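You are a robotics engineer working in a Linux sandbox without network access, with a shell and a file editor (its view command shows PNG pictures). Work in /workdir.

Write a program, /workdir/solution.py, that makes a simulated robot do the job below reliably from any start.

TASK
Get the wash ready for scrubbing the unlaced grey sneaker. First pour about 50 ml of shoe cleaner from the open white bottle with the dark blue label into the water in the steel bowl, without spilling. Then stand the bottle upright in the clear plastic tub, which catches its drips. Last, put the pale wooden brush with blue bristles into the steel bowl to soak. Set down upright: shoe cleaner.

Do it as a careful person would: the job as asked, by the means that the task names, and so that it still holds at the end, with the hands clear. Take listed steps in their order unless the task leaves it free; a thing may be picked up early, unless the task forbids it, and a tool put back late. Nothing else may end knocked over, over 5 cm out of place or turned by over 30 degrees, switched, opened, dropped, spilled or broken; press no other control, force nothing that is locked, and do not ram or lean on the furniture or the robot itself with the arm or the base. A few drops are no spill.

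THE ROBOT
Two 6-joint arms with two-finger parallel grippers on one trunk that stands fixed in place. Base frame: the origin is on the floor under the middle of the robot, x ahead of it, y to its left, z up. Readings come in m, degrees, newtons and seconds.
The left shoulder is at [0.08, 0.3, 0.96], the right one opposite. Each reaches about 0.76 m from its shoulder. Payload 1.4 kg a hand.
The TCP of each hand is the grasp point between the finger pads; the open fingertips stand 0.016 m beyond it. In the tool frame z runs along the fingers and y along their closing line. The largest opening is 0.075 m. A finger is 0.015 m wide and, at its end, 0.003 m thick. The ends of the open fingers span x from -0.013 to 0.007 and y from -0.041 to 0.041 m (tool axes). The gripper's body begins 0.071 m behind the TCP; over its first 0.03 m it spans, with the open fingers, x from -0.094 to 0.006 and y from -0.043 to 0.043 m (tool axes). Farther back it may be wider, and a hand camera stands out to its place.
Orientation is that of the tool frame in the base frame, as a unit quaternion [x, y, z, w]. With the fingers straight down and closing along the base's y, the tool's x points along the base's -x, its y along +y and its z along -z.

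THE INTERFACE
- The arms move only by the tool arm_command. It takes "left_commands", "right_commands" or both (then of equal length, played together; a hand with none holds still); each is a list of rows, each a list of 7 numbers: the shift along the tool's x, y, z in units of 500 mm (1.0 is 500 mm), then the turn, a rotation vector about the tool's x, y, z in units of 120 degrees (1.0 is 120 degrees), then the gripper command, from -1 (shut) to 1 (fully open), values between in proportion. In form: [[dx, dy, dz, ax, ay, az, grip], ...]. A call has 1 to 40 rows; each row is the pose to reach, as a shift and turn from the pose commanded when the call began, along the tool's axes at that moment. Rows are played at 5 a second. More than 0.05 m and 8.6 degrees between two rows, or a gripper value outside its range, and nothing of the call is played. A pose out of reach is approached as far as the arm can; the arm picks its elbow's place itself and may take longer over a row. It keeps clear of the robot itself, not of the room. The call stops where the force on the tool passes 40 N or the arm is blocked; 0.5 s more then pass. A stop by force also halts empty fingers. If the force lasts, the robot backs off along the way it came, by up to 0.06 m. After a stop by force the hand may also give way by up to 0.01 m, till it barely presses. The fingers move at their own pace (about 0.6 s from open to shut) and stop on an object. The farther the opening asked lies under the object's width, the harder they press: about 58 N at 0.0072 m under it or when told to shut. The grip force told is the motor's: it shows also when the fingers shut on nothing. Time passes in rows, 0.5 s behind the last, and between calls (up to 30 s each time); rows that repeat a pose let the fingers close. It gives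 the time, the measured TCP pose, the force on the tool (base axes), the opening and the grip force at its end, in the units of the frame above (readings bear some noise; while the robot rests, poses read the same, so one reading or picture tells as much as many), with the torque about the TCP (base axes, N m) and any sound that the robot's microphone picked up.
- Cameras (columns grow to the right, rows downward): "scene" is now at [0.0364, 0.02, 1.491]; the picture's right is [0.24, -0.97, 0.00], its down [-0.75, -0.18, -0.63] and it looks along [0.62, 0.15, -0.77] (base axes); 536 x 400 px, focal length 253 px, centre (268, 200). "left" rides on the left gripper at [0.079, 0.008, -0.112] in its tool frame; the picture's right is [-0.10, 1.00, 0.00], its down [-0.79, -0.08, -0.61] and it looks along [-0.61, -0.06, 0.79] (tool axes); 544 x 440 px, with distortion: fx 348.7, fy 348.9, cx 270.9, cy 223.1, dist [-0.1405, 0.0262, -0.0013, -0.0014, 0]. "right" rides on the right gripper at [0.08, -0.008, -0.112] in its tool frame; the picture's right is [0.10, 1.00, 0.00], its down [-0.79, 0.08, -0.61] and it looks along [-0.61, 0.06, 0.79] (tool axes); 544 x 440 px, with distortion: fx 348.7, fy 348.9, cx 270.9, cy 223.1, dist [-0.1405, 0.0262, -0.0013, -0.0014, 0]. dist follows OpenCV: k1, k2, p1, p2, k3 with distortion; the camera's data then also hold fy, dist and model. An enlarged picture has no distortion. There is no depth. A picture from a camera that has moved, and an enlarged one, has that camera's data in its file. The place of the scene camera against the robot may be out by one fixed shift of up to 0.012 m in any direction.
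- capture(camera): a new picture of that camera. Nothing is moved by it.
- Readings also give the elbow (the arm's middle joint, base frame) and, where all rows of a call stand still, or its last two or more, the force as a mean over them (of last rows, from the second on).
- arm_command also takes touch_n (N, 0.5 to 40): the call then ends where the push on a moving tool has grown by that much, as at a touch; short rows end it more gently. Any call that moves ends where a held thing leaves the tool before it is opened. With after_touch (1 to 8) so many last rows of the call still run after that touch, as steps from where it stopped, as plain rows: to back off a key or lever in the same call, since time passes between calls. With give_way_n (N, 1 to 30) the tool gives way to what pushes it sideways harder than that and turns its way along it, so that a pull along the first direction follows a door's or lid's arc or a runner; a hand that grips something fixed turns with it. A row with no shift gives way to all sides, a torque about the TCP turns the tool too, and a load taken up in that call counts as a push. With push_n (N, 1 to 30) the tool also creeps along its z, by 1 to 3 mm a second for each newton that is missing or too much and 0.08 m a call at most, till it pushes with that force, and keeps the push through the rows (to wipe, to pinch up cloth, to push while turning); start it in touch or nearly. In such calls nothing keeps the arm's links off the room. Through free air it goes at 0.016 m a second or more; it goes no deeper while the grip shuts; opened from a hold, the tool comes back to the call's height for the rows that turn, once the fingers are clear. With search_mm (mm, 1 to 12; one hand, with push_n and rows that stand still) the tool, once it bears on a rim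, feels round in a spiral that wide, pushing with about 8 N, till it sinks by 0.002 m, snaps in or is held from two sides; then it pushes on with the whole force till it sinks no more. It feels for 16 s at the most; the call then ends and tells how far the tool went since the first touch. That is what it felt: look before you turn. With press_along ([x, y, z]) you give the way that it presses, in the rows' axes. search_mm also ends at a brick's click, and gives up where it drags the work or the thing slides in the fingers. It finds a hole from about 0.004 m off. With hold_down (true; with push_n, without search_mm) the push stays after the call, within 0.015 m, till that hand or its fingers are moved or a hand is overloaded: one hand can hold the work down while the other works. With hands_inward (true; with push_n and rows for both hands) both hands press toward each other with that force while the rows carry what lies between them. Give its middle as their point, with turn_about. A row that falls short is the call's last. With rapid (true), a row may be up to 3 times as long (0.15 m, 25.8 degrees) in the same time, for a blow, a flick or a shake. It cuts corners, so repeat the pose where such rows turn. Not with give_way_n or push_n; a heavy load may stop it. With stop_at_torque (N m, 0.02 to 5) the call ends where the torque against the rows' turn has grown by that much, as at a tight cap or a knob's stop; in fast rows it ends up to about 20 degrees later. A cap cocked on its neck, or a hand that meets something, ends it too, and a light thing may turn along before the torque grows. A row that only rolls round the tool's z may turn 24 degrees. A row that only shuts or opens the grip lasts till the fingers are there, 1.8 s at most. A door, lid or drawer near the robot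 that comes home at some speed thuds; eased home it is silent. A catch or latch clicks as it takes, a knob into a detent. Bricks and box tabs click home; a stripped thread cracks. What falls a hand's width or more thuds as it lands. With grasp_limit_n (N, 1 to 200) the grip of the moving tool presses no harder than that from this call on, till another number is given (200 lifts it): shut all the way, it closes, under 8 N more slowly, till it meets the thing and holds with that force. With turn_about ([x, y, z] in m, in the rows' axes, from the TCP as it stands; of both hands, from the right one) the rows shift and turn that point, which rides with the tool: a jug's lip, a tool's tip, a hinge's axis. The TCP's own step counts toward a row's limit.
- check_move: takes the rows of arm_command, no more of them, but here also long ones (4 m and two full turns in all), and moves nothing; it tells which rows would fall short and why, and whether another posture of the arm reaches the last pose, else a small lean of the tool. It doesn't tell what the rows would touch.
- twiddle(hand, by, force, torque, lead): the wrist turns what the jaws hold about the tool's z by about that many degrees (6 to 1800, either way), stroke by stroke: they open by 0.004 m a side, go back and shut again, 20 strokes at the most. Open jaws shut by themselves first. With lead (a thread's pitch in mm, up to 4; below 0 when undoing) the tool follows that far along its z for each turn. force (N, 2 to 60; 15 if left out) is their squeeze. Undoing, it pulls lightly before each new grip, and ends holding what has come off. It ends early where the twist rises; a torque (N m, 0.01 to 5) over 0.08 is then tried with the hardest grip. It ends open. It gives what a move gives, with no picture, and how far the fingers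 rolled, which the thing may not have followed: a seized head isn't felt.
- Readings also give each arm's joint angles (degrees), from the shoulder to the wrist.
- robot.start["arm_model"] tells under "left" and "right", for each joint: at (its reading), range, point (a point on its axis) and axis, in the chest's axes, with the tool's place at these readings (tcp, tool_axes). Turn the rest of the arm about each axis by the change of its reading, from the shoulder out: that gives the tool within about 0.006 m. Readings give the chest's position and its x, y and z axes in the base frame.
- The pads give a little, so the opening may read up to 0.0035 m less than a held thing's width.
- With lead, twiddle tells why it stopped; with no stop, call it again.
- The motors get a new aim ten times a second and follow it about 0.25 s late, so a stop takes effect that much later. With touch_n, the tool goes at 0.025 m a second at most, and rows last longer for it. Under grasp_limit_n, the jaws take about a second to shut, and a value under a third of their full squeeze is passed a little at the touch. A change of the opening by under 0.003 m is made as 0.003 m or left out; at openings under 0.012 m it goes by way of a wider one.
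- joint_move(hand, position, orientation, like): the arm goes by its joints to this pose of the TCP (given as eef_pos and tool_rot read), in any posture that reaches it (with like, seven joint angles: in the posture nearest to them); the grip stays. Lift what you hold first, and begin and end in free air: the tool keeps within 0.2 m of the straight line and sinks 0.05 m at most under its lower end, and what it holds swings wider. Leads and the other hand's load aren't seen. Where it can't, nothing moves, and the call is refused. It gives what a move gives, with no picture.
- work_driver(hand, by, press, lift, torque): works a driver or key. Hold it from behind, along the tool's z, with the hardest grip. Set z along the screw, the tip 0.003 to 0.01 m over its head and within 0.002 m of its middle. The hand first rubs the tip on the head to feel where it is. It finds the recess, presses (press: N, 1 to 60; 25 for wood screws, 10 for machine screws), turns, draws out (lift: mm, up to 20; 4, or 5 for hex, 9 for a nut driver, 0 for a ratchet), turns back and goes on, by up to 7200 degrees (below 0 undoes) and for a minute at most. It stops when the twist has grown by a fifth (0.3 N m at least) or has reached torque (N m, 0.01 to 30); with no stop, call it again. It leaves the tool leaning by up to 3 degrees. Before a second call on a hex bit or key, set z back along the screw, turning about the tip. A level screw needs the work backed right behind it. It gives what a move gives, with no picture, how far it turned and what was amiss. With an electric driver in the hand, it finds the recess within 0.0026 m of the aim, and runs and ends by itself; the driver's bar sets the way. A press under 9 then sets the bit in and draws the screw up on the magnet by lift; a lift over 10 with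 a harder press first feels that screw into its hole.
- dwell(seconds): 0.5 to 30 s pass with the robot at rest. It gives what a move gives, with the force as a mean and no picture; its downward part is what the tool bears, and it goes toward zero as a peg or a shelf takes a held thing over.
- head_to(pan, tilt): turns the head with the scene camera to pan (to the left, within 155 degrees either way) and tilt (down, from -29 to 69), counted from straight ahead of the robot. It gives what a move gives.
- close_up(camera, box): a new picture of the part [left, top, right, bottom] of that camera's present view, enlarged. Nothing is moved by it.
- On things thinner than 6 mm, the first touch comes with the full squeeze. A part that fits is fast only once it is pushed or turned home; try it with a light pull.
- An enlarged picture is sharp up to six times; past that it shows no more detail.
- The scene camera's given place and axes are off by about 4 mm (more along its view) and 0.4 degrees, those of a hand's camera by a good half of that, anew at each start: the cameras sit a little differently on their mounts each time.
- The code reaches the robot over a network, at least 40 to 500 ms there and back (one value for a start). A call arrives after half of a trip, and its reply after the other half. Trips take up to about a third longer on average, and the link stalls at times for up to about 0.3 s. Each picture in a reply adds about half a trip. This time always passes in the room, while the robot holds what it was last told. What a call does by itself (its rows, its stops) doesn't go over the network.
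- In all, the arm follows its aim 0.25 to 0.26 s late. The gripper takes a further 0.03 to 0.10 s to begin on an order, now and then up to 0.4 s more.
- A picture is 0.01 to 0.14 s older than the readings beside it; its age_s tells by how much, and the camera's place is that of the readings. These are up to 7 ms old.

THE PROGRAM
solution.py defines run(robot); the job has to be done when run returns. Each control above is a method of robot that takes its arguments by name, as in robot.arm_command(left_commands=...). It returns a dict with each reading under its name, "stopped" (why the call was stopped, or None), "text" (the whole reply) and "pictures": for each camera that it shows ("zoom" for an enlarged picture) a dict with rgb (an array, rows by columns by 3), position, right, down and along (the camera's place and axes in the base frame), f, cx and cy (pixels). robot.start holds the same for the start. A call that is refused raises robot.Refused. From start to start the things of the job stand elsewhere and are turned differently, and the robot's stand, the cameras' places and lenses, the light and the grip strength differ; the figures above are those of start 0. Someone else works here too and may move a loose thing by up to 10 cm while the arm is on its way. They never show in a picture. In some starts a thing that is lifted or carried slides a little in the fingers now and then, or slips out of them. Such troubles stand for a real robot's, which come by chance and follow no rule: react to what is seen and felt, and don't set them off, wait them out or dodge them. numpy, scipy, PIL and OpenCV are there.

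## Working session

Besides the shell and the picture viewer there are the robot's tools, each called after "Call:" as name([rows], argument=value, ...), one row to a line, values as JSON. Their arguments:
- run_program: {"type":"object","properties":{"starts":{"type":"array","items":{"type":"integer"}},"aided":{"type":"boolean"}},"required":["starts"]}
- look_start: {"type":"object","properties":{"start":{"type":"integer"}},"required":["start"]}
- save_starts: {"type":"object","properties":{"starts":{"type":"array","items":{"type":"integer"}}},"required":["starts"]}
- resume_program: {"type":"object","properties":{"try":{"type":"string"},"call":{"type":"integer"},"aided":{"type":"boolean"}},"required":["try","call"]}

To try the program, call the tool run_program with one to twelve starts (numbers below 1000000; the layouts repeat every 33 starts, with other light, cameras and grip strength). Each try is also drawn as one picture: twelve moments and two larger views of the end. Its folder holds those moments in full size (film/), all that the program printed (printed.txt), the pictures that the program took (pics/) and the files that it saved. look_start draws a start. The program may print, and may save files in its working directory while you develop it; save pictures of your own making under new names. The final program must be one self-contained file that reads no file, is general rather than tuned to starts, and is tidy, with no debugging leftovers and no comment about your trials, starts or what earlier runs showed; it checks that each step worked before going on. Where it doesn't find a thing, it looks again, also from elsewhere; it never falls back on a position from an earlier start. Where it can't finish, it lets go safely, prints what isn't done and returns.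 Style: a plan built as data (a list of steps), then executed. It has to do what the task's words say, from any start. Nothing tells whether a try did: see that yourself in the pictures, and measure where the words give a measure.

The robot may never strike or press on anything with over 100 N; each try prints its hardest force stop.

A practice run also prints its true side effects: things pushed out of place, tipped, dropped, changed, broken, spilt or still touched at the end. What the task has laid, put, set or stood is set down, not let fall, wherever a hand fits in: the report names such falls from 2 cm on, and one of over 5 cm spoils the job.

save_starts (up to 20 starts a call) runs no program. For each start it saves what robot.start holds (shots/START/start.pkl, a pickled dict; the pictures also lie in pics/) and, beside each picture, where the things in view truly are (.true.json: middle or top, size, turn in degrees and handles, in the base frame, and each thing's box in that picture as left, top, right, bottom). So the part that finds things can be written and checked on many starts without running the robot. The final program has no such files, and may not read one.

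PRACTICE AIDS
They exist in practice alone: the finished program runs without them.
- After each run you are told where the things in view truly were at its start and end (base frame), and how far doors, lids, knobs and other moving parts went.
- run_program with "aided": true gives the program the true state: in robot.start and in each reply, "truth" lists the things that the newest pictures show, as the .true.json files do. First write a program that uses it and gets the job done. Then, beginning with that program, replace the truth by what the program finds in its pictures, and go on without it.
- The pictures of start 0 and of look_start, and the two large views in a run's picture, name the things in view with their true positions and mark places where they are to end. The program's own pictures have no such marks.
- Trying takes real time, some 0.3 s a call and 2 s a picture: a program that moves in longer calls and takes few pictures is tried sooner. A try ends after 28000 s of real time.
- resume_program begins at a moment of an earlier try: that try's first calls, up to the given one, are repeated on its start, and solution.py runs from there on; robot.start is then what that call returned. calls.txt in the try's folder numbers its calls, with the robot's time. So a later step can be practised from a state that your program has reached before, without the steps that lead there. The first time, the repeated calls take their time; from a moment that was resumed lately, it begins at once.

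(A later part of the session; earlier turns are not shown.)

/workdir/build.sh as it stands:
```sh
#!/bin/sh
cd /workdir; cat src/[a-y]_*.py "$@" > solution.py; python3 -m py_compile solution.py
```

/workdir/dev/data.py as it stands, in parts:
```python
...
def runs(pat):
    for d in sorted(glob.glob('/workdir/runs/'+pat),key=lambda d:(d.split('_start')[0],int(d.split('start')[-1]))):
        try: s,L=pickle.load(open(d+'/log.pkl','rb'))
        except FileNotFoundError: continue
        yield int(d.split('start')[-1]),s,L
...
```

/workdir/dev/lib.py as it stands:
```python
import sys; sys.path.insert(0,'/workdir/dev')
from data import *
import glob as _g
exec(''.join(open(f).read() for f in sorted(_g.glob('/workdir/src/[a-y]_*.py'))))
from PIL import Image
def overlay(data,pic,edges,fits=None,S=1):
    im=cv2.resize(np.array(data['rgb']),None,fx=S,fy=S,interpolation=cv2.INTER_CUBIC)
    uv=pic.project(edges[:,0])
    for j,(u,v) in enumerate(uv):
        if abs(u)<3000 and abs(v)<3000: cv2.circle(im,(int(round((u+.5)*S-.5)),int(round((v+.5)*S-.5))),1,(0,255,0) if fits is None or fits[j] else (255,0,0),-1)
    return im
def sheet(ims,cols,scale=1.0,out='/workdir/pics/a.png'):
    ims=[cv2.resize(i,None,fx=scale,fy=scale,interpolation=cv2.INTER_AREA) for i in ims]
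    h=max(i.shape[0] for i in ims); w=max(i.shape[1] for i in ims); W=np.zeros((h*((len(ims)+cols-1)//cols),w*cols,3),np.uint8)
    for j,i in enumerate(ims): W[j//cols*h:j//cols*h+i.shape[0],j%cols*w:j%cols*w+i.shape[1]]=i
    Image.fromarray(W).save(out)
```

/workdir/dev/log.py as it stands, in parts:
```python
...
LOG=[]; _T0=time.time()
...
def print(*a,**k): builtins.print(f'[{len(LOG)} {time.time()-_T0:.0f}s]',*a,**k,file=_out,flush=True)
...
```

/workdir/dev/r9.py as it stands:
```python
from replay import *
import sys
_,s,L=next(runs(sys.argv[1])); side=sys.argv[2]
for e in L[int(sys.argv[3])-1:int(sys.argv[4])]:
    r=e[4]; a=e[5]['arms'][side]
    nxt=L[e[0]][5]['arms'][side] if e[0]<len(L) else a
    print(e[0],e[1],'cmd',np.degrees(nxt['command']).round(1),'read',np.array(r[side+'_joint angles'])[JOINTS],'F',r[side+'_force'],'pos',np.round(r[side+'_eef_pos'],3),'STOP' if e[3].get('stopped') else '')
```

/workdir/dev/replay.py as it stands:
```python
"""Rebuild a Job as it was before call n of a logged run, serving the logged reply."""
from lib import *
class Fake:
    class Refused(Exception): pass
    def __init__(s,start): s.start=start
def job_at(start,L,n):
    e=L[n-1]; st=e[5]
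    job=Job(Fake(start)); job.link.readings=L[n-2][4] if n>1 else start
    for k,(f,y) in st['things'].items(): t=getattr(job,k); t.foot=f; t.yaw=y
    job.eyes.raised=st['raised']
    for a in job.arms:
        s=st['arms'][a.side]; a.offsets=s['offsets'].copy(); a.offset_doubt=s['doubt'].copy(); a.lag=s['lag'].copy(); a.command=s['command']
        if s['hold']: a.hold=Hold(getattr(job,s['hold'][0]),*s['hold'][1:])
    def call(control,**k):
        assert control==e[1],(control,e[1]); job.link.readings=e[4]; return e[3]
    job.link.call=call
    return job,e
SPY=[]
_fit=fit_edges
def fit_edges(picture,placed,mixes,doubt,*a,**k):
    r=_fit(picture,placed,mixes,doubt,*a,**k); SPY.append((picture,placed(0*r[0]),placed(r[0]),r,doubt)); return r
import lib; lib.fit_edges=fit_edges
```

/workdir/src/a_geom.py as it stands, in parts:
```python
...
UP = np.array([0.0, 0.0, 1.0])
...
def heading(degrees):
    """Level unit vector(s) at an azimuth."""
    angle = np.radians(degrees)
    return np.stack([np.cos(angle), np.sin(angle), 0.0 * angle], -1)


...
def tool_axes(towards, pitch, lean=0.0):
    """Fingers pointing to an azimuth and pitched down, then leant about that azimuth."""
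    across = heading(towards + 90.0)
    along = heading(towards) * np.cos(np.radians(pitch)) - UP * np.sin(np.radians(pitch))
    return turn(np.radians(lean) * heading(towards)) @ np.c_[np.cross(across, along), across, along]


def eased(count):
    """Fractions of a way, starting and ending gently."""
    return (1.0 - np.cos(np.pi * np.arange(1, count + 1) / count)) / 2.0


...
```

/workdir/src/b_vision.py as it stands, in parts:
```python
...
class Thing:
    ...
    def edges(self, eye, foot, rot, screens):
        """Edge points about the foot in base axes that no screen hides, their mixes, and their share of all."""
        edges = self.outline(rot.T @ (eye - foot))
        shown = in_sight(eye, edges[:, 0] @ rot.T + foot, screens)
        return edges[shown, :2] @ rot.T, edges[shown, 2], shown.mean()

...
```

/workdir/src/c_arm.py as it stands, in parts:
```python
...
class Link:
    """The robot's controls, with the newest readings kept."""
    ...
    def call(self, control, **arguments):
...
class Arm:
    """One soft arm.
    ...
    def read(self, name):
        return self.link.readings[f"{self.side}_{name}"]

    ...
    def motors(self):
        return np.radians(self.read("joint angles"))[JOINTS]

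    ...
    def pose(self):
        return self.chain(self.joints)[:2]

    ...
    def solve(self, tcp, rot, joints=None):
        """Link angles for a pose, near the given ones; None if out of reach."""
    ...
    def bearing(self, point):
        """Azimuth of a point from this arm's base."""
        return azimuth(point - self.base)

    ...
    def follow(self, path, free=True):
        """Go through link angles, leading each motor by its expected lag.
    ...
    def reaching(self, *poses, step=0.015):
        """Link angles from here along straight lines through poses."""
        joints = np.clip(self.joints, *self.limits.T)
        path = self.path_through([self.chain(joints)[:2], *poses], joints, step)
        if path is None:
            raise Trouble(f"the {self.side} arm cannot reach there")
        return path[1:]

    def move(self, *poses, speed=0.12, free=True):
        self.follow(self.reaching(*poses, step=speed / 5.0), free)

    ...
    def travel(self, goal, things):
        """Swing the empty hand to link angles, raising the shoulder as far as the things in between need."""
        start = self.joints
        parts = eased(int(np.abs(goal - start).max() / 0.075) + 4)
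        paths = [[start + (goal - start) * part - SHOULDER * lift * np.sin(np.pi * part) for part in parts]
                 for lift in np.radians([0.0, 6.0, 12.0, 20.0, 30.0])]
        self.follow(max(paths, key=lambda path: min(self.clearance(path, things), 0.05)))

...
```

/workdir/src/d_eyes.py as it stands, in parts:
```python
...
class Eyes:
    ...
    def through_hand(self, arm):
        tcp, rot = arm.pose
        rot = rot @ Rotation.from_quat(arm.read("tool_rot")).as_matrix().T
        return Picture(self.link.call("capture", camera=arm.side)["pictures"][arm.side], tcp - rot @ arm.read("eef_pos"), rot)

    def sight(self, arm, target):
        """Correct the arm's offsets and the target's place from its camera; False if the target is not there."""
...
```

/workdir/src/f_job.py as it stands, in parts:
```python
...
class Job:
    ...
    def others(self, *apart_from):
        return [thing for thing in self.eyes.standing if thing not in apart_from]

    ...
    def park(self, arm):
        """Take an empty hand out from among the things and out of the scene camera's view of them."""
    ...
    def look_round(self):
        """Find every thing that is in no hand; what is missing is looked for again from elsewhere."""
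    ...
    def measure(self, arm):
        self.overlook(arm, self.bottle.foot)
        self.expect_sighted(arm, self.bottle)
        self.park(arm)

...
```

```bash
cd /workdir/dev && python3 r9.py 015_start4 right 22 30; python3 r9.py 015_start4 left 37 54;  python3 r9.py 015_start4 left 96 106; sed -n 6,30p ../runs/015_start4/notes.txt | cut -c1-150; python3 r9.py 013_start4 left 17 34; python3 r9.py 013_start4 right 17 34 | grep -v close_up | cut -c1-150
```

```text
22 close_up cmd [ 26.8  46.6  93.3 -58.   90.4   0.1] read [ 26.7  46.3  93.3 -57.7  90.4   0.1] F [3.8, 2.2, -0.8] pos [ 0.65  -0.005  0.985] 
23 arm_command cmd [ 26.8  62.1  74.4 -54.6  90.3   0. ] read [ 26.8  61.7  74.8 -54.4  90.4   0.1] F [-5.6, -3.0, 1.4] pos [0.693 0.019 0.938] 
24 capture cmd [ 26.8  62.1  74.4 -54.6  90.3   0. ] read [ 26.8  61.7  74.8 -54.4  90.4   0.1] F [-5.6, -3.0, 1.4] pos [0.693 0.019 0.938] 
25 arm_command cmd [ 26.6  85.4  24.3 -27.9  90.1  -0.2] read [ 26.7  84.7  26.  -27.9  90.3  -0.1] F [-8.1, -3.7, 1.5] pos [0.755 0.048 0.941] 
26 capture cmd [ 26.6  85.4  24.3 -27.9  90.1  -0.2] read [ 26.7  84.7  26.  -27.9  90.3  -0.1] F [-8.1, -3.7, 1.5] pos [0.755 0.048 0.941] 
27 arm_command cmd [ 26.7  84.6  23.5 -28.2  90.1  -0.3] read [ 26.6  84.1  23.6 -28.2  90.   -0.4] F [7.5, 4.0, -0.2] pos [0.756 0.048 0.97 ] 
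28 arm_command cmd [ 26.7  84.6  23.9 -28.1  90.1  -0.3] read [ 26.6  84.2  25.2 -28.6  90.   -0.4] F [-10.0, -5.0, 1.2] pos [0.756 0.048 0.956] 
29 arm_command cmd [ 26.7  84.6  23.6 -27.9  90.2  -0.2] read [ 26.6  84.1  23.8 -27.9  90.   -0.3] F [0.5, 0.3, 2.0] pos [0.756 0.048 0.968] 
30 arm_command cmd [ 26.7  84.6  23.6 -27.9  90.2  -0.2] read [ 26.6  83.9  23.5 -27.9  90.   -0.3] F [-6.8, -2.6, 1.9] pos [0.756 0.048 0.973] 
37 arm_command cmd [ 19.4  50.6  72.7 -17.   90.1  -1.3] read [ 19.3  50.5  72.9 -16.7  90.1  -1.4] F [-5.8, 0.8, 0.0] pos [0.701 0.077 0.933] 
38 capture cmd [ 19.4  50.6  72.7 -17.   90.1  -1.3] read [ 19.3  50.5  72.9 -16.7  90.1  -1.4] F [-5.8, 0.8, 0.0] pos [0.701 0.077 0.933] 
39 arm_command cmd [19.5 77.  25.3  4.  89.9 -1. ] read [19.5 77.9 23.8  4.7 90.  -1.2] F [9.6, -3.5, -0.6] pos [0.766 0.05  0.915] 
40 capture cmd [19.5 77.  25.3  4.  89.9 -1. ] read [19.5 77.9 23.8  4.7 90.  -1.2] F [9.6, -3.5, -0.6] pos [0.766 0.05  0.915] 
41 arm_command cmd [19.3 77.  25.7  3.8 89.9 -1.7] read [19.3 77.1 25.5  4.1 89.8 -1.5] F [-0.7, -0.4, 0.0] pos [0.766 0.054 0.912] 
42 arm_command cmd [ 19.1  34.9  85.5 -13.9  89.6  -1.5] read [ 19.2  35.2  85.9 -14.2  89.7  -1.5] F [-6.5, 2.6, -2.0] pos [0.655 0.093 0.988] 
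43 arm_command cmd [-22.9  12.   93.7  74.9  90.6  -1. ] read [-22.8  11.8  93.8  74.7  90.6  -0.9] F [-0.5, -0.2, -0.6] pos [0.318 0.411 0.97 ] 
44 close_up cmd [-22.9  12.   93.7  74.9  90.6  -1. ] read [-22.8  11.8  93.8  74.7  90.6  -0.9] F [-0.5, -0.2, -0.6] pos [0.318 0.411 0.97 ] 
45 arm_command cmd [ 19.   35.2  85.1 -13.5  89.7  -1.8] read [ 18.9  35.   85.  -13.1  89.6  -1.8] F [-0.7, 1.0, 0.7] pos [0.656 0.096 0.994] 
46 close_up cmd [ 19.   35.2  85.1 -13.5  89.7  -1.8] read [ 18.9  35.   85.  -13.1  89.6  -1.8] F [-0.7, 1.0, 0.7] pos [0.656 0.096 0.994] 
47 arm_command cmd [ 19.2  50.9  72.9 -17.1  89.9  -1.8] read [ 19.2  50.8  72.8 -16.7  89.8  -1.7] F [-5.9, 1.8, 1.0] pos [0.702 0.078 0.929] 
48 capture cmd [ 19.2  50.9  72.9 -17.1  89.9  -1.8] read [ 19.2  50.8  72.8 -16.7  89.8  -1.7] F [-5.9, 1.8, 1.0] pos [0.702 0.078 0.929] 
49 arm_command cmd [ 19.3  50.8  72.7 -17.6  89.2  -1.4] read [ 19.3  50.8  72.7 -17.4  89.4  -1.4] F [-3.0, 0.9, -0.5] pos [0.703 0.075 0.933] 
50 arm_command cmd [19.4 77.1 25.5  3.4 89.2 -1.4] read [19.4 78.5 24.4  4.9 89.2 -1.4] F [2.0, -1.0, -0.7] pos [0.764 0.051 0.901] 
51 capture cmd [19.4 77.1 25.5  3.4 89.2 -1.4] read [19.4 78.5 24.4  4.9 89.2 -1.4] F [2.0, -1.0, -0.7] pos [0.764 0.051 0.901] 
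52 arm_command cmd [19.4 76.4 25.9  2.8 89.2 -1.4] read [19.4 75.3 27.7  1.5 89.3 -1.4] F [-6.9, 2.2, 0.1] pos [0.766 0.05  0.927] 
53 arm_command cmd [19.4 77.3 24.9  3.7 89.2 -1.4] read [19.3 78.8 22.5  5.2 89.3 -1.4] F [7.9, -2.3, -1.0] pos [0.767 0.052 0.912] 
54 arm_command cmd [19.4 76.5 26.2  3.  89.2 -1.4] read [19.4 75.8 27.3  1.9 89.  -1.4] F [3.8, -1.3, -0.4] pos [0.766 0.05  0.923] 
96 capture cmd [ 19.3  50.7  72.4 -17.5  89.1  -1. ] read [ 19.3  50.1  72.9 -17.4  89.2  -1. ] F [-2.5, 1.1, -0.7] pos [0.702 0.073 0.94 ] 
97 arm_command cmd [ 19.3  50.9  72.3 -17.3  89.1  -1. ] read [ 19.3  50.3  72.8 -17.3  89.1  -1. ] F [-5.5, 3.1, 1.1] pos [0.702 0.074 0.937] 
98 arm_command cmd [ 19.2  51.1  72.3 -17.1  89.1  -1. ] read [ 19.3  50.6  72.7 -17.1  89.   -1. ] F [0.8, -0.2, 0.3] pos [0.702 0.074 0.934] 
99 arm_command cmd [19.3 77.6 24.9  3.8 89.2 -1. ] read [19.2 81.1 22.3  7.3 89.1 -1. ] F [8.7, -2.9, -2.2] pos [0.76  0.054 0.876] 
100 capture cmd [19.3 77.6 24.9  3.8 89.2 -1. ] read [19.2 81.1 22.3  7.3 89.1 -1. ] F [8.7, -2.9, -2.2] pos [0.76  0.054 0.876] 
101 arm_command cmd [19.3 75.5 26.3  2.2 89.2 -1. ] read [19.2 75.9 26.4  2.7 89.1 -1. ] F [-2.2, 1.4, -0.5] pos [0.766 0.052 0.926] 
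102 arm_command cmd [19.3 76.1 25.8  2.8 89.2 -1. ] read [19.2 76.3 25.8  2.5 89.1 -1.1] F [8.8, -3.7, -0.6] pos [0.768 0.051 0.927] 
103 arm_command cmd [19.3 76.5 25.6  3.5 89.2 -1. ] read [19.2 77.  25.   3.6 89.1 -1. ] F [1.9, 0.1, 0.9] pos [0.767 0.052 0.92 ] 
104 arm_command cmd [19.3 76.5 25.6  3.5 89.2 -1. ] read [19.2 76.  27.5  2.5 89.2 -1.1] F [-7.7, 1.7, 0.1] pos [0.765 0.052 0.917] 
105 arm_command cmd [19.2 71.4 26.9  1.9 89.3 -1.1] read [19.2 73.1 28.9  4.2 89.2 -1.1] F [-0.3, -0.4, -3.6] pos [0.761 0.054 0.936] 
106 arm_command cmd [ 23.3  53.3  61.6 -14.2  76.4  -4.3] read [ 23.2  54.6  63.  -11.9  76.7  -4.4] F [-3.6, 1.1, -3.4] pos [ 0.686 -0.006  0.946] 
[23 65s]  move right err [-0. -1.  1.] rot [ 0.1  0.  -0.1] 
[24 67s] sight True right shoe cleaner bottle offs [-0.4  0.7  0.5  1.9  0.3  0.2] [ 2. -5.  2.] tcp-foot [-66. -30. 170.]
[25 72s]  move right err [-1.  0. -6.] rot [-0.3  0.8 -0. ] 
[26 75s] sight True right shoe cleaner bottle offs [-0.4  1.7  0.7  2.2  0.3  0.2] [-4. -8.  2.] tcp-foot [-11.  -5. 154.]
[27 79s]  move right err [1. 0. 7.] rot [ 0.3 -0.9  0.1] 
[28 81s]  move right err [-0. -1. -6.] rot [-0.3  0.3  0.1] 
[29 83s]  move right err [ 1. -0.  4.] rot [ 0.1 -0.4  0.1] 
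[30 85s]  grip right 0.0 0.0 39.4
[30 85s] take raised the fingers have missed the shoe cleaner bottle
[30 85s] shift raised the fingers have missed the shoe cleaner bottle
[30 85s] Trouble while trying to bring the bottle within reach: the fingers have missed the shoe cleaner bottle.
[31 87s]  grip right 0.075 0.0748 0.1
[32 92s]  move right err [ 3.  0. -5.] rot [-0.2  0.1 -0.1] 
[37 115s]  move left err [-0.  2. -2.] rot [0.2 0.3 0.2] 
[38 117s] sight True left shoe cleaner bottle offs [ 0.2 -0.4 -0.  -2.  -0.5  0.9] [-13.  -3.  -1.] tcp-foot [-73.  30. 193.]
[39 122s]  move left err [ 1.  1. -1.] rot [ 0.1 -0.1  0.1] 
[40 125s] sight True left shoe cleaner bottle offs [ 0.5 -0.7 -0.1 -2.  -0.6  1.6] [-15.  -3.  -1.] tcp-foot [-12.   1. 180.]
[41 129s]  move left err [-1. -1.  1.] rot [-0.3  0.  -0.1] 
[41 129s] take raised the fingers do not get round the shoe cleaner bottle
[41 129s] shift raised the fingers do not get round the shoe cleaner bottle
[41 129s] Trouble while trying to bring the bottle within reach: the fingers do not get round the shoe cleaner bottle.
[42 134s]  move left err [-1. -0. -5.] rot [0.  0.2 0. ] 
[47 155s]  move left err [-0. -0.  0.] rot [-0.   0.1 -0. ] 
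[48 158s] sight True left shoe cleaner bottle offs [ 0.5 -0.7  0.1 -1.4  0.2  1.2] [-13.  -3.  -2.] tcp-foot [-74.  31. 190.]
[49 161s]  move left err [ 0.  1. -1.] rot [ 0.1 -0.   0.3] 
17 arm_command cmd [-23.1  11.   94.6  74.6  90.3  -1. ] read [-23.   10.8  94.9  74.5  90.3  -0.8] F [-2.7, -1.3, -1.3] pos [0.314 0.409 0.971] 
18 arm_command cmd [ 19.3  34.5  85.9 -14.2  89.6  -1.6] read [ 19.2  34.5  85.7 -13.8  89.6  -1.6] F [2.0, -0.1, 0.9] pos [0.654 0.093 0.996] 
19 close_up cmd [ 19.3  34.5  85.9 -14.2  89.6  -1.6] read [ 19.2  34.5  85.7 -13.8  89.6  -1.6] F [2.0, -0.1, 0.9] pos [0.654 0.093 0.996] 
20 arm_command cmd [ 19.4  50.   74.1 -17.9  89.7  -1.5] read [ 19.3  49.8  74.2 -17.5  89.6  -1.6] F [4.6, -1.2, -0.4] pos [0.698 0.076 0.932] 
21 capture cmd [ 19.4  50.   74.1 -17.9  89.7  -1.5] read [ 19.3  49.8  74.2 -17.5  89.6  -1.6] F [4.6, -1.2, -0.4] pos [0.698 0.076 0.932] 
22 arm_command cmd [19.5 75.4 28.6  2.1 89.7 -1.2] read [19.5 76.1 27.7  2.3 89.6 -1.3] F [8.3, -2.5, -0.6] pos [0.765 0.051 0.915] 
23 arm_command cmd [19.5 75.4 28.6  2.1 89.7 -1.2] read [19.5 76.2 27.4  2.1 90.  -1.6] F [6.0, -1.9, 0.2] pos [0.766 0.052 0.916] 
24 arm_command cmd [19.5 75.4 28.6  2.1 89.7 -1.2] read [19.5 75.9 28.3  1.6 89.8 -1.3] F [3.8, -1.5, -1.0] pos [0.765 0.051 0.915] 
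25 arm_command cmd [ 19.4  34.7  86.5 -15.5  89.7  -1.3] read [ 19.4  35.   86.7 -15.7  89.8  -1.3] F [0.8, -0.2, -1.4] pos [0.655 0.091 0.99 ] 
26 arm_command cmd [-22.9  11.4  93.9  74.8  90.3  -0.6] read [-22.7  11.2  93.9  75.   90.3  -0.4] F [-1.0, -0.7, -2.0] pos [0.317 0.409 0.973] 
27 close_up cmd [-22.9  11.4  93.9  74.8  90.3  -0.6] read [-22.7  11.2  93.9  75.   90.3  -0.4] F [-1.0, -0.7, -2.0] pos [0.317 0.409 0.973] 
28 arm_command cmd [-22.9  11.4  93.9  74.8  90.3  -0.6] read [-22.7  11.2  93.9  75.   90.3  -0.4] F [-0.3, -0.1, -0.4] pos [0.317 0.409 0.973] 
29 close_up cmd [-22.9  11.4  93.9  74.8  90.3  -0.6] read [-22.7  11.2  93.9  75.   90.3  -0.4] F [-0.3, -0.1, -0.4] pos [0.317 0.409 0.973] 
30 close_up cmd [-22.9  11.4  93.9  74.8  90.3  -0.6] read [-22.7  11.2  93.9  75.   90.3  -0.4] F [-0.3, -0.1, -0.4] pos [0.317 0.409 0.973] 
31 close_up cmd [-22.9  11.4  93.9  74.8  90.3  -0.6] read [-22.7  11.2  93.9  75.   90.3  -0.4] F [-0.3, -0.1, -0.4] pos [0.317 0.409 0.973] 
32 close_up cmd [-22.9  11.4  93.9  74.8  90.3  -0.6] read [-22.7  11.2  93.9  75.   90.3  -0.4] F [-0.3, -0.1, -0.4] pos [0.317 0.409 0.973] 
33 arm_command cmd [-22.9  11.4  93.9  74.8  90.3  -0.6] read [-22.7  11.2  93.9  75.   90.3  -0.4] F [-0.5, 0.6, 0.0] pos [0.317 0.409 0.973] 
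34 capture cmd [-22.9  11.4  93.9  74.8  90.3  -0.6] read [-22.7  11.2  93.9  75.   90.3  -0.4] F [-0.5, 0.6, 0.0] pos [0.317 0.409 0.973] 
17 arm_command cmd [-21.9   7.6  97.3  70.   89.8   0.6] read [-21.8   7.4  97.3  70.1  89.9   0.6] F [-0.9, 0.9, -0.5] pos [ 0.324 -0.405  0.974] 
18 arm_command cmd [-21.9   7.6  97.3  70.   89.8   0.6] read [-21.8   7.4  97.3  70.1  89.9   0.6] F [-1.6, -0.2, -0.8] pos [ 0.324 -0.405  0.974] 
20 arm_command cmd [-21.9   7.6  97.3  70.   89.8   0.6] read [-21.8   7.4  97.2  70.1  89.9   0.6] F [-3.0, 0.2, -0.1] pos [ 0.324 -0.405  0.974] 
21 capture cmd [-21.9   7.6  97.3  70.   89.8   0.6] read [-21.8   7.4  97.2  70.1  89.9   0.6] F [-3.0, 0.2, -0.1] pos [ 0.324 -0.405  0.974] 
22 arm_command cmd [-21.9   7.6  97.3  70.   89.8   0.6] read [-21.8   7.5  97.2  70.1  89.9   0.6] F [-1.2, 0.3, -0.2] pos [ 0.324 -0.405  0.974] 
23 arm_command cmd [-21.9   7.6  97.3  70.   89.8   0.6] read [-21.8   7.5  97.2  70.1  89.9   0.6] F [-1.6, 0.6, -1.6] pos [ 0.324 -0.405  0.974] 
24 arm_command cmd [-21.9   7.6  97.3  70.   89.8   0.6] read [-21.8   7.5  97.2  70.1  89.9   0.6] F [-1.2, 0.4, -1.0] pos [ 0.324 -0.405  0.974] 
25 arm_command cmd [-21.9   7.6  97.3  70.   89.8   0.6] read [-21.8   7.5  97.2  70.1  89.9   0.6] F [-1.6, 0.4, -0.6] pos [ 0.324 -0.405  0.974] 
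26 arm_command cmd [-21.9   7.6  97.3  70.   89.8   0.6] read [-21.8   7.5  97.2  70.1  89.9   0.6] F [-0.1, 0.8, -0.6] pos [ 0.325 -0.405  0.974] 
28 arm_command cmd [ 26.6  42.1  92.8 -48.   90.2   0.1] read [ 26.5  41.9  92.5 -47.3  90.3  -0.1] F [1.8, 0.9, 1.4] pos [ 0.647 -0.008  0.996] 
33 arm_command cmd [ 26.6  58.   75.8 -46.8  90.2   0.1] read [ 26.6  57.9  75.3 -46.6  90.3   0. ] F [1.3, 1.3, -0.6] pos [0.691 0.016 0.947] 
34 capture cmd [ 26.6  58.   75.8 -46.8  90.2   0.1] read [ 26.6  57.9  75.3 -46.6  90.3   0. ] F [1.3, 1.3, -0.6] pos [0.691 0.016 0.947] 
```

```bash
cd /workdir && cat > dev/elbow.py <<'E'
def run(robot):
    link=Link(robot)
    for side in ('left','right'):
        a=Arm(link,side)
        b=-50.0 if side=='right' else 60
        rot=tool_axes(b,11.0)
        q=a.solve(a.base+0.68*heading(b)+0.96*UP,rot)
        a.follow([a.joints+(q-a.joints)*p for p in eased(25)])
        for e in (33,30,27,24):
            a.limits[2,0]=np.radians(e)
            lo,hi=0.68,0.8
            while hi-lo>1e-4:
                m=(lo+hi)/2
                lo,hi=(m,hi) if a.solve(a.base+m*heading(b)+0.93*UP,rot) is not None else (lo,m)
            a.limits[2,0]=np.radians(20)
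            goal=a.base+lo*heading(b)+0.93*UP
            for mode in ('cart','joint'):
                out=[]
                for k in range(3):
                    a.move((goal-0.07*rot[:,2],rot),speed=0.1)
                    if mode=='cart': a.move((goal,rot),speed=0.06,free=False)
                    else:
                        p=np.array([a.joints]+a.reaching((goal,rot),step=0.002))
                        run=np.r_[0,np.cumsum(np.abs(np.diff(p,axis=0)).max(1))]
                        a.follow(np.stack([np.interp(eased(20)*run[-1],run,c) for c in p.T],1),free=False)
                    out.append((round(1e3*(a.pose[0]-goal)[2]),round(np.degrees(a.motors[2]),1)))
                print(side,e,round(lo,4),mode,[(int(x),float(y)) for x,y in out])
E
./build.sh dev/elbow.py
```

```text
(no output)
```

Call:
run_program(starts=[4], aided=true)

```text
start 4: the program ran to its end; ended at 329 s after 98 calls; force stops 0; side effects: none; picture: runs/016_start4/film.png
truly, at the start (base frame, m): shoe cleaner bottle middle [0.765, 0.048, 0.844], turned -128.0 degrees; steel bowl middle [0.566, 0.136, 0.793], turned 132.0 degrees; plastic tub middle [0.688, -0.163, 0.77], turned 160.0 degrees; wooden block brush middle [0.443, -0.043, 0.772], turned 113.0 degrees; shoelace middle [0.536, 0.443, 0.752]; unlaced sneaker middle [0.719, 0.314, 0.814], turned 157.0 degrees
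truly, at the end (base frame, m): shoe cleaner bottle middle [0.765, 0.048, 0.844], turned -128.0 degrees; steel bowl middle [0.566, 0.136, 0.793], turned 132.0 degrees; plastic tub middle [0.688, -0.163, 0.77], turned 160.0 degrees; wooden block brush middle [0.443, -0.043, 0.772], turned 113.0 degrees
left 33 0.753 cart [(3, 33.2), (5, 32.9), (4, 33.2)]
left 33 0.753 joint [(1, 33.4), (5, 32.8), (8, 32.1)]
left 30 0.7551 cart [(7, 29.7), (0, 30.1), (-1, 30.5)]
left 30 0.7551 joint [(2, 29.6), (1, 29.8), (-3, 29.9)]
left 27 0.7568 cart [(-4, 27.5), (6, 25.8), (2, 26.1)]
left 27 0.7568 joint [(5, 25.9), (0, 26.2), (7, 24.9)]
left 24 0.7582 cart [(9, 20.5), (4, 22.6), (4, 23.1)]
left 24 0.7582 joint [(4, 22.4), (3, 23.8), (4, 21.9)]
right 33 0.7531 cart [(-3, 33.0), (2, 33.0), (6, 32.6)]
right 33 0.7531 joint [(1, 33.2), (-1, 33.2), (7, 33.2)]
right 30 0.7552 cart [(3, 29.1), (-4, 29.9), (0, 29.8)]
right 30 0.7552 joint [(2, 30.0), (4, 30.0), (3, 30.1)]
right 27 0.7569 cart [(3, 27.0), (-12, 28.9), (-12, 27.5)]
right 27 0.7569 joint [(3, 27.5), (-4, 27.0), (5, 27.0)]
right 24 0.7583 cart [(-13, 24.9), (-13, 26.7), (-14, 25.6)]
right 24 0.7583 joint [(-2, 24.9), (-3, 24.3), (-18, 25.8)]
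```

```bash
cd /workdir/dev && cat > f3.py <<'E'
from replay import *
ims=[]
for pat,n in (('015_start4',38),('015_start4',40),('015_start4',26),('015_start1',21),('015_start1',35),('015_start1',24)):
    _,s,L=next(runs(pat)); job,e=job_at(s,L,n); cam=e[2]['camera']; arm=getattr(job,cam)
    ok=job.eyes.sight(arm,job.bottle); pic,e0,e1,(x,known,seen,fits),doubt=SPY[-1]
    print(pat,n,ok,seen.sum(),fits.sum(),((arm.pose[0]-job.bottle.foot)*1e3).round(0))
    ims.append(overlay(e[3]['pictures'][cam],pic,e1,fits))
sheet(ims,3,0.8)
E
python3 f3.py
```

```text
015_start4 38 True 63 57 [-73.  30. 193.]
015_start4 40 True 63 26 [-12.   1. 180.]
015_start4 26 True 75 57 [-11.  -5. 154.]
015_start1 21 True 40 34 [-60.  17. 199.]
015_start1 35 True 72 31 [ -1.  -3. 161.]
015_start1 24 False 61 19 [  4.  -2. 194.]
```

View /workdir/pics/a.png

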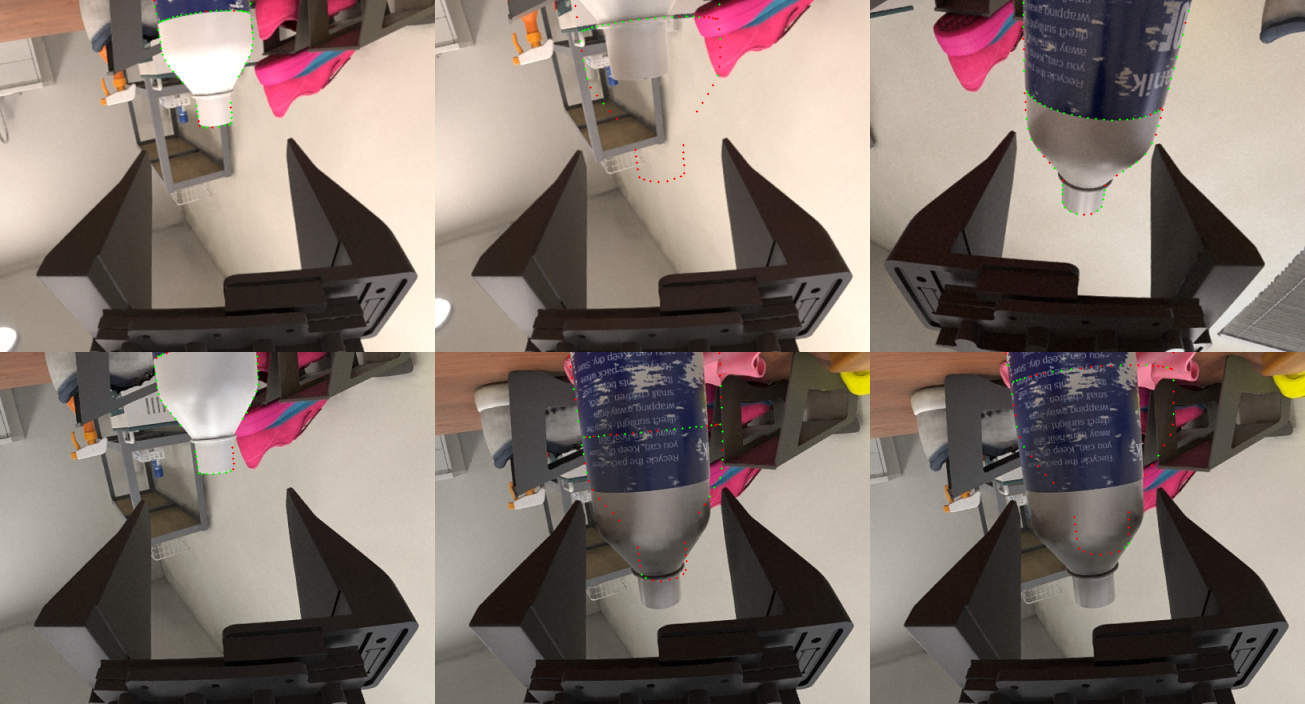

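```bash
cd /workdir && cat > dev/elbow.py <<'E'
def run(robot):
    link=Link(robot)
    for side in ('left','right'):
        a=Arm(link,side)
        b=-50.0 if side=='right' else 60
        rot=tool_axes(b,11.0)
        a.limits[2,0]=np.radians(20)
        q=a.solve(a.base+0.68*heading(b)+0.96*UP,rot)
        a.follow([a.joints+(q-a.joints)*p for p in eased(25)])
        for e in (42,37,34,32,30,28,26):
            a.limits[2,0]=np.radians(e)
            lo,hi=0.68,0.8
            while hi-lo>1e-4:
                m=(lo+hi)/2
                lo,hi=(m,hi) if a.solve(a.base+m*heading(b)+0.93*UP,rot) is not None else (lo,m)
            a.limits[2,0]=np.radians(20)
            goal=a.base+lo*heading(b)+0.93*UP
            a.move((goal-0.07*rot[:,2],rot),speed=0.1)
            a.move((goal,rot),speed=0.04,free=False)
            out=[]
            for k in range(7):
                out.append((round(1e3*(a.read('eef_pos')[2]-goal[2])),round(np.degrees(a.motors[2]),1)))
                link.call('dwell',seconds=0.5+0.13*k)
            print(side,e,round(lo,4),[(int(x),float(y)) for x,y in out])
E
./build.sh dev/elbow.py
```

```text
(no output)
```

Call:
run_program(starts=[4,1], aided=true)

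```text
start 4: the program ran to its end; ended at 246 s after 128 calls; force stops 0; side effects: none; picture: runs/017_start4/film.png
truly, at the start (base frame, m): shoe cleaner bottle middle [0.765, 0.048, 0.844], turned -128.0 degrees; steel bowl middle [0.566, 0.136, 0.793], turned 132.0 degrees; plastic tub middle [0.688, -0.163, 0.77], turned 160.0 degrees; wooden block brush middle [0.443, -0.043, 0.772], turned 113.0 degrees; shoelace middle [0.536, 0.443, 0.752]; unlaced sneaker middle [0.719, 0.314, 0.814], turned 157.0 degrees
truly, at the end (base frame, m): shoe cleaner bottle middle [0.765, 0.048, 0.844], turned -128.0 degrees; steel bowl middle [0.566, 0.136, 0.793], turned 132.0 degrees; plastic tub middle [0.688, -0.163, 0.77], turned 160.0 degrees; wooden block brush middle [0.443, -0.043, 0.772], turned 113.0 degrees
left 42 0.7446 [(1, 41.7), (1, 41.7), (1, 41.7), (1, 41.7), (1, 41.7), (1, 41.7), (1, 41.7)]
left 37 0.7497 [(3, 37.3), (3, 37.3), (3, 37.3), (3, 37.3), (3, 37.3), (3, 37.3), (3, 37.3)]
left 34 0.7522 [(3, 33.7), (3, 33.7), (3, 33.7), (3, 33.7), (3, 33.7), (3, 33.7), (3, 33.7)]
left 32 0.7538 [(3, 31.6), (3, 31.6), (3, 31.6), (3, 31.6), (3, 31.6), (3, 31.6), (3, 31.6)]
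left 30 0.7551 [(0, 29.7), (0, 29.7), (0, 29.7), (0, 29.7), (0, 29.7), (0, 29.7), (0, 29.7)]
left 28 0.7563 [(2, 27.1), (3, 27.1), (3, 27.1), (3, 27.1), (3, 27.1), (3, 27.1), (3, 27.0)]
left 26 0.7573 [(-1, 26.5), (0, 26.1), (0, 26.1), (0, 26.1), (0, 26.1), (0, 26.0), (0, 26.3)]
right 42 0.7447 [(-2, 42.2), (-2, 42.2), (-2, 42.2), (-2, 42.2), (-2, 42.2), (-2, 42.2), (-2, 42.2)]
right 37 0.7498 [(1, 37.5), (1, 37.5), (1, 37.5), (1, 37.5), (1, 37.4), (1, 37.4), (1, 37.4)]
right 34 0.7523 [(2, 34.0), (1, 34.1), (1, 34.1), (1, 34.1), (1, 34.1), (1, 34.1), (1, 34.1)]
right 32 0.7538 [(2, 31.9), (5, 31.7), (5, 31.7), (5, 31.7), (5, 31.6), (5, 31.6), (5, 31.6)]
right 30 0.7552 [(2, 30.0), (2, 29.9), (2, 29.9), (2, 29.9), (2, 29.9), (2, 29.9), (2, 29.9)]
right 28 0.7564 [(3, 28.8), (3, 28.8), (3, 28.8), (3, 28.8), (3, 28.8), (2, 28.9), (2, 28.9)]
right 26 0.7575 [(-7, 26.2), (-6, 26.2), (-6, 26.2), (-6, 26.2), (-6, 26.2), (-6, 26.2), (-6, 26.2)]

start 1: the program ran to its end; ended at 245 s after 128 calls; force stops 0; side effects: none; picture: runs/017_start1/film.png
truly, at the start (base frame, m): shoe cleaner bottle middle [0.795, 0.111, 0.844], turned 151.0 degrees; steel bowl middle [0.574, 0.187, 0.793], turned -125.0 degrees; plastic tub middle [0.723, -0.182, 0.77], turned -118.0 degrees; wooden block brush middle [0.514, 0.037, 0.772], turned 138.0 degrees; shoelace middle [0.571, 0.479, 0.752]; unlaced sneaker middle [0.754, 0.35, 0.814], turned 157.0 degrees
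truly, at the end (base frame, m): shoe cleaner bottle middle [0.795, 0.111, 0.844], turned 151.0 degrees; steel bowl middle [0.574, 0.187, 0.793], turned -125.0 degrees; plastic tub middle [0.723, -0.182, 0.77], turned -118.0 degrees; wooden block brush middle [0.514, 0.037, 0.772], turned 138.0 degrees
left 42 0.7447 [(-2, 42.4), (-3, 42.4), (-3, 42.4), (-3, 42.4), (-3, 42.4), (-3, 42.4), (-3, 42.4)]
left 37 0.7497 [(3, 36.8), (3, 36.8), (3, 36.8), (3, 36.7), (3, 36.7), (3, 36.7), (3, 36.7)]
left 34 0.7523 [(0, 33.8), (0, 33.8), (0, 33.8), (0, 33.8), (0, 33.9), (0, 33.9), (0, 33.9)]
left 32 0.7538 [(-1, 33.5), (-1, 33.5), (-1, 33.5), (-1, 33.5), (-1, 33.5), (-1, 33.5), (-1, 33.5)]
left 30 0.7552 [(6, 30.7), (3, 30.9), (3, 30.9), (3, 30.9), (3, 30.9), (3, 31.0), (3, 31.0)]
left 28 0.7565 [(-5, 28.0), (-8, 28.2), (-8, 28.2), (-7, 28.2), (-7, 28.2), (-7, 28.2), (-7, 28.3)]
left 26 0.7574 [(-3, 27.8), (-5, 28.0), (-5, 27.9), (-5, 27.9), (-5, 27.9), (-4, 27.9), (-4, 27.8)]
right 42 0.7447 [(1, 41.7), (1, 41.7), (1, 41.7), (1, 41.7), (1, 41.7), (1, 41.7), (1, 41.7)]
right 37 0.7498 [(0, 35.9), (0, 35.9), (0, 35.9), (0, 35.9), (0, 35.9), (1, 35.9), (1, 35.9)]
right 34 0.7522 [(1, 33.5), (2, 34.0), (2, 34.0), (2, 34.0), (2, 34.0), (2, 34.0), (2, 34.0)]
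right 32 0.7538 [(4, 31.5), (4, 31.4), (4, 31.4), (4, 31.4), (4, 31.4), (4, 31.4), (4, 31.4)]
right 30 0.7551 [(8, 29.2), (7, 29.4), (7, 29.4), (6, 29.4), (6, 29.4), (6, 29.5), (6, 29.5)]
right 28 0.7563 [(0, 28.7), (-1, 28.6), (0, 28.6), (0, 28.6), (0, 28.6), (0, 28.6), (0, 28.6)]
right 26 0.7574 [(-3, 27.5), (-4, 27.5), (-3, 27.5), (-3, 27.4), (-3, 27.4), (-3, 27.4), (-3, 27.4)]
```

```bash
cd /workdir/dev && cat > f4.py <<'E'
from replay import *
import sys
for pat in sys.argv[1:]:
  for st,s,L in runs(pat):
    for e in L:
        if e[1]=='capture' and e[2]['camera']!='scene':
            side=e[2]['camera']; d=e[3]['pictures'][side]; r=L[e[0]-2][4]
            R=Rotation.from_quat(r[side+'_tool_rot']).as_matrix(); p=np.array(r[side+'_eef_pos'])
            d0=s['pictures'][side]; m=(np.array(d0['position'])-s[side+'_eef_pos'])@Rotation.from_quat(s[side+'_tool_rot']).as_matrix()
            el=r[side+'_joint angles'][3]
            if el<45: print(st,e[0],side,'elbow',el,'cmd',round(np.degrees(e[5]['arms'][side]['command'][2]),1),'cam moved',((np.array(d['position'])-p-R@m)*1e3).round(0),'age',d.get('age_s'),'time' in e[3])
E
python3 f4.py '015*' '013*'
```

```text
1 24 left elbow 26.0 cmd 25.2 cam moved [-2. -0. -4.] age 0.122 False
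1 35 left elbow 28.6 cmd 27.6 cam moved [-1. -1. -1.] age 0.131 False
1 47 left elbow 23.0 cmd 24.1 cam moved [-1.  0. -7.] age 0.122 False
1 61 left elbow 26.8 cmd 25.0 cam moved [-1. -1.  0.] age 0.13 False
1 84 left elbow 24.3 cmd 24.3 cam moved [-2. -0. -4.] age 0.122 False
1 98 left elbow 25.8 cmd 25.0 cam moved [-1. -0. -1.] age 0.128 False
1 111 left elbow 25.4 cmd 25.1 cam moved [-3.  0. -7.] age 0.115 False
1 134 left elbow 27.1 cmd 24.9 cam moved [-1.  0. -3.] age 0.113 False
4 26 right elbow 26.0 cmd 24.3 cam moved [-0.  0. -0.] age 0.031 False
4 40 left elbow 23.8 cmd 25.3 cam moved [1. 0. 0.] age 0.051 False
4 51 left elbow 24.4 cmd 25.5 cam moved [3. 1. 2.] age 0.051 False
4 63 left elbow 21.5 cmd 25.0 cam moved [ 2. -0. -1.] age 0.037 False
4 75 left elbow 24.0 cmd 25.2 cam moved [ 3. -1.  4.] age 0.043 False
4 86 left elbow 24.2 cmd 24.7 cam moved [ 3. -1.  4.] age 0.053 False
4 100 left elbow 22.3 cmd 24.9 cam moved [ 2. -0.  1.] age 0.057 False
4 209 left elbow 42.3 cmd 42.7 cam moved [ 1. -0. -0.] age 0.052 False
4 213 left elbow 40.2 cmd 38.4 cam moved [ 1. -1. -0.] age 0.046 False
0 46 right elbow 38.4 cmd 36.8 cam moved [1. 1. 0.] age 0.12 False
0 95 right elbow 38.4 cmd 37.5 cam moved [ 2.  1. -0.] age 0.097 False
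1 67 right elbow 32.4 cmd 29.1 cam moved [ 1. -0.  1.] age 0.123 False
1 116 right elbow 34.2 cmd 29.1 cam moved [ 0.  0. -0.] age 0.123 False
1 135 left elbow 44.4 cmd 44.1 cam moved [-1. -2. -0.] age 0.105 False
1 140 left elbow 43.9 cmd 43.0 cam moved [-1. -1. -1.] age 0.127 False
1 143 left elbow 24.4 cmd 24.6 cam moved [-0. -0.  0.] age 0.117 False
4 144 right elbow 42.8 cmd 42.4 cam moved [-0.  0.  0.] age 0.053 False
5 29 right elbow 27.7 cmd 28.9 cam moved [ 1.  0. -1.] age 0.041 False
6 31 right elbow 30.1 cmd 29.6 cam moved [ 1.  1. -0.] age 0.048 False
6 34 right elbow 42.5 cmd 41.0 cam moved [0. 1. 1.] age 0.044 False
6 76 right elbow 41.9 cmd 41.3 cam moved [ 1.  0. -0.] age 0.053 False
7 49 right elbow 31.9 cmd 31.5 cam moved [ 2. -0. -1.] age 0.055 False
7 112 left elbow 38.6 cmd 39.4 cam moved [0. 1. 0.] age 0.03 False
7 121 left elbow 28.5 cmd 26.7 cam moved [0. 0. 0.] age 0.032 False
8 32 right elbow 32.2 cmd 31.2 cam moved [ 1. -1.  0.] age 0.056 False
8 113 left elbow 42.8 cmd 42.9 cam moved [-0. -0.  0.] age 0.041 False
9 33 right elbow 32.4 cmd 30.3 cam moved [1. 0. 0.] age 0.126 False
12 122 right elbow 39.4 cmd 38.7 cam moved [-0.  1.  1.] age 0.036 False
```

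```bash
cd /workdir/dev && cat > f5.py <<'E'
from replay import *
ims=[]
for pat,ns in (('015_start1',(21,24,35,47,61,84,98,111)),('015_start4',(38,40,51,63,75,86,100,26))):
    _,s,L=next(runs(pat))
    for n in ns:
        job,e=job_at(s,L,n); cam=e[2]['camera']; arm=getattr(job,cam); pic=job.eyes.through_hand(arm); b=job.bottle
        ed=b.edges(pic.eye,b.foot,np.eye(3),np.array([[9,9,9,.01]]))[0]+b.foot
        im=overlay(e[3]['pictures'][cam],pic,ed)[:340,120:440].copy()
        cv2.putText(im,f'{n} e{np.degrees(arm.motors[2]):.0f} z{1e3*(arm.pose[0]-b.foot)[2]:.0f}',(5,330),0,.8,(255,255,0),2); ims.append(im)
sheet(ims,8,0.55)
E
python3 f5.py
```

```text
(no output)
```

View /workdir/pics/a.png

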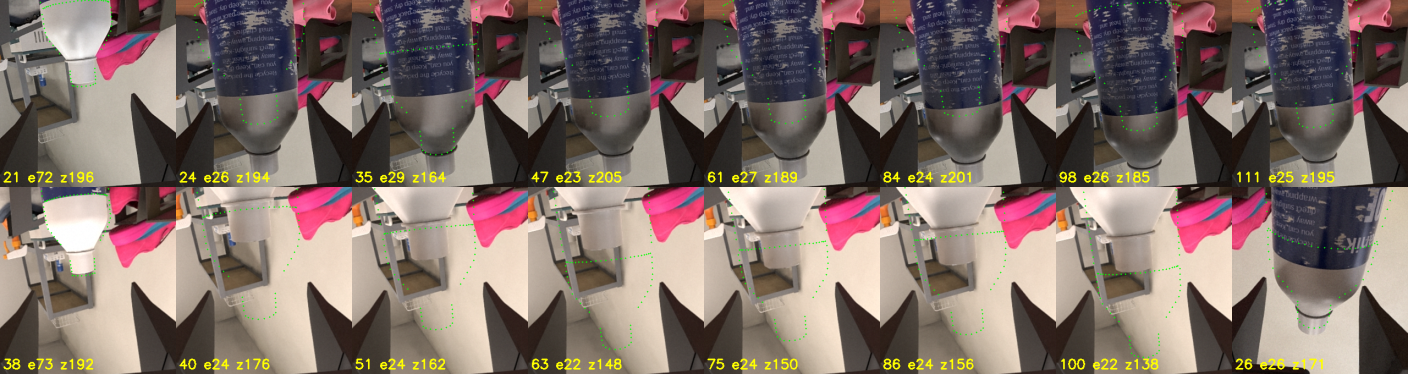

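```bash
cd /workdir && cat > dev/elbow.py <<'E'
def run(robot):
  try:
    job=Job(robot); job.look_round()
    for a in (job.left,job.right):
        job.measure(a)
        b=a.bearing(job.bottle.foot); rot=tool_axes(b,11.0)
        def goal(e):
            a.limits[2,0]=np.radians(e)
            lo,hi=0.6,0.8
            while hi-lo>1e-4:
                m=(lo+hi)/2
                lo,hi=(m,hi) if a.solve(a.base+m*heading(b)+0.945*UP,rot) is not None else (lo,m)
            a.limits[2,0]=np.radians(20)
            return a.base+lo*heading(b)+0.945*UP,rot
        a.travel(a.solve(goal(85)[0]+0.05*UP,rot),job.others())
        a.move(goal(72)); job.eyes.sight(a,job.bottle)
        for e in (72,60,50,45,40,36,33,30,27):
            a.move(goal(e),speed=0.03); job.link.call('dwell',seconds=1.0); job.eyes.through_hand(a)
            print('E',a.side,e,np.degrees(a.command).round(1),np.degrees(a.motors).round(1))
        a.move(goal(72)); a.among_things=True; job.park(a)
  finally: pickle.dump((robot.start,LOG),open('log.pkl','wb'))
E
./build.sh dev/log.py dev/elbow.py
```

```text
(no output)
```

Call:
run_program(starts=[4,1,31], aided=true)

```text
start 4: the program ran to its end; ended at 144 s after 83 calls; force stops 0; side effects: none; picture: runs/018_start4/film.png
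truly, at the start (base frame, m): shoe cleaner bottle middle [0.765, 0.048, 0.844], turned -128.0 degrees; steel bowl middle [0.566, 0.136, 0.793], turned 132.0 degrees; plastic tub middle [0.688, -0.163, 0.77], turned 160.0 degrees; wooden block brush middle [0.443, -0.043, 0.772], turned 113.0 degrees; shoelace middle [0.536, 0.443, 0.752]; unlaced sneaker middle [0.719, 0.314, 0.814], turned 157.0 degrees
truly, at the end (base frame, m): shoe cleaner bottle middle [0.765, 0.048, 0.844], turned -128.0 degrees; steel bowl middle [0.566, 0.136, 0.793], turned 132.0 degrees; plastic tub middle [0.688, -0.163, 0.77], turned 160.0 degrees; wooden block brush middle [0.443, -0.043, 0.772], turned 113.0 degrees; shoelace middle [0.536, 0.443, 0.752]

start 1: the program ran to its end; ended at 144 s after 83 calls; force stops 0; side effects: none; picture: runs/018_start1/film.png
truly, at the start (base frame, m): shoe cleaner bottle middle [0.795, 0.111, 0.844], turned 151.0 degrees; steel bowl middle [0.574, 0.187, 0.793], turned -125.0 degrees; plastic tub middle [0.723, -0.182, 0.77], turned -118.0 degrees; wooden block brush middle [0.514, 0.037, 0.772], turned 138.0 degrees; shoelace middle [0.571, 0.479, 0.752]; unlaced sneaker middle [0.754, 0.35, 0.814], turned 157.0 degrees
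truly, at the end (base frame, m): shoe cleaner bottle middle [0.795, 0.111, 0.844], turned 151.0 degrees; steel bowl middle [0.574, 0.187, 0.793], turned -125.0 degrees; plastic tub middle [0.723, -0.182, 0.77], turned -118.0 degrees; wooden block brush middle [0.514, 0.037, 0.772], turned 138.0 degrees; shoelace middle [0.571, 0.479, 0.752]

start 31: the program ran to its end; ended at 150 s after 83 calls; force stops 0; side effects: none; picture: runs/018_start31/film.png
truly, at the start (base frame, m): shoe cleaner bottle middle [0.772, 0.024, 0.844], turned 132.0 degrees; steel bowl middle [0.58, 0.113, 0.793], turned -45.0 degrees; plastic tub middle [0.746, -0.221, 0.77], turned 172.0 degrees; wooden block brush middle [0.587, -0.139, 0.772], turned 105.0 degrees; shoelace middle [0.536, 0.443, 0.752]; unlaced sneaker middle [0.719, 0.314, 0.814], turned 157.0 degrees
truly, at the end (base frame, m): shoe cleaner bottle middle [0.772, 0.024, 0.844], turned 132.0 degrees; steel bowl middle [0.58, 0.113, 0.793], turned -45.0 degrees; plastic tub middle [0.746, -0.221, 0.77], turned 172.0 degrees; wooden block brush middle [0.587, -0.139, 0.772], turned 105.0 degrees; shoelace middle [0.536, 0.443, 0.752]
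```

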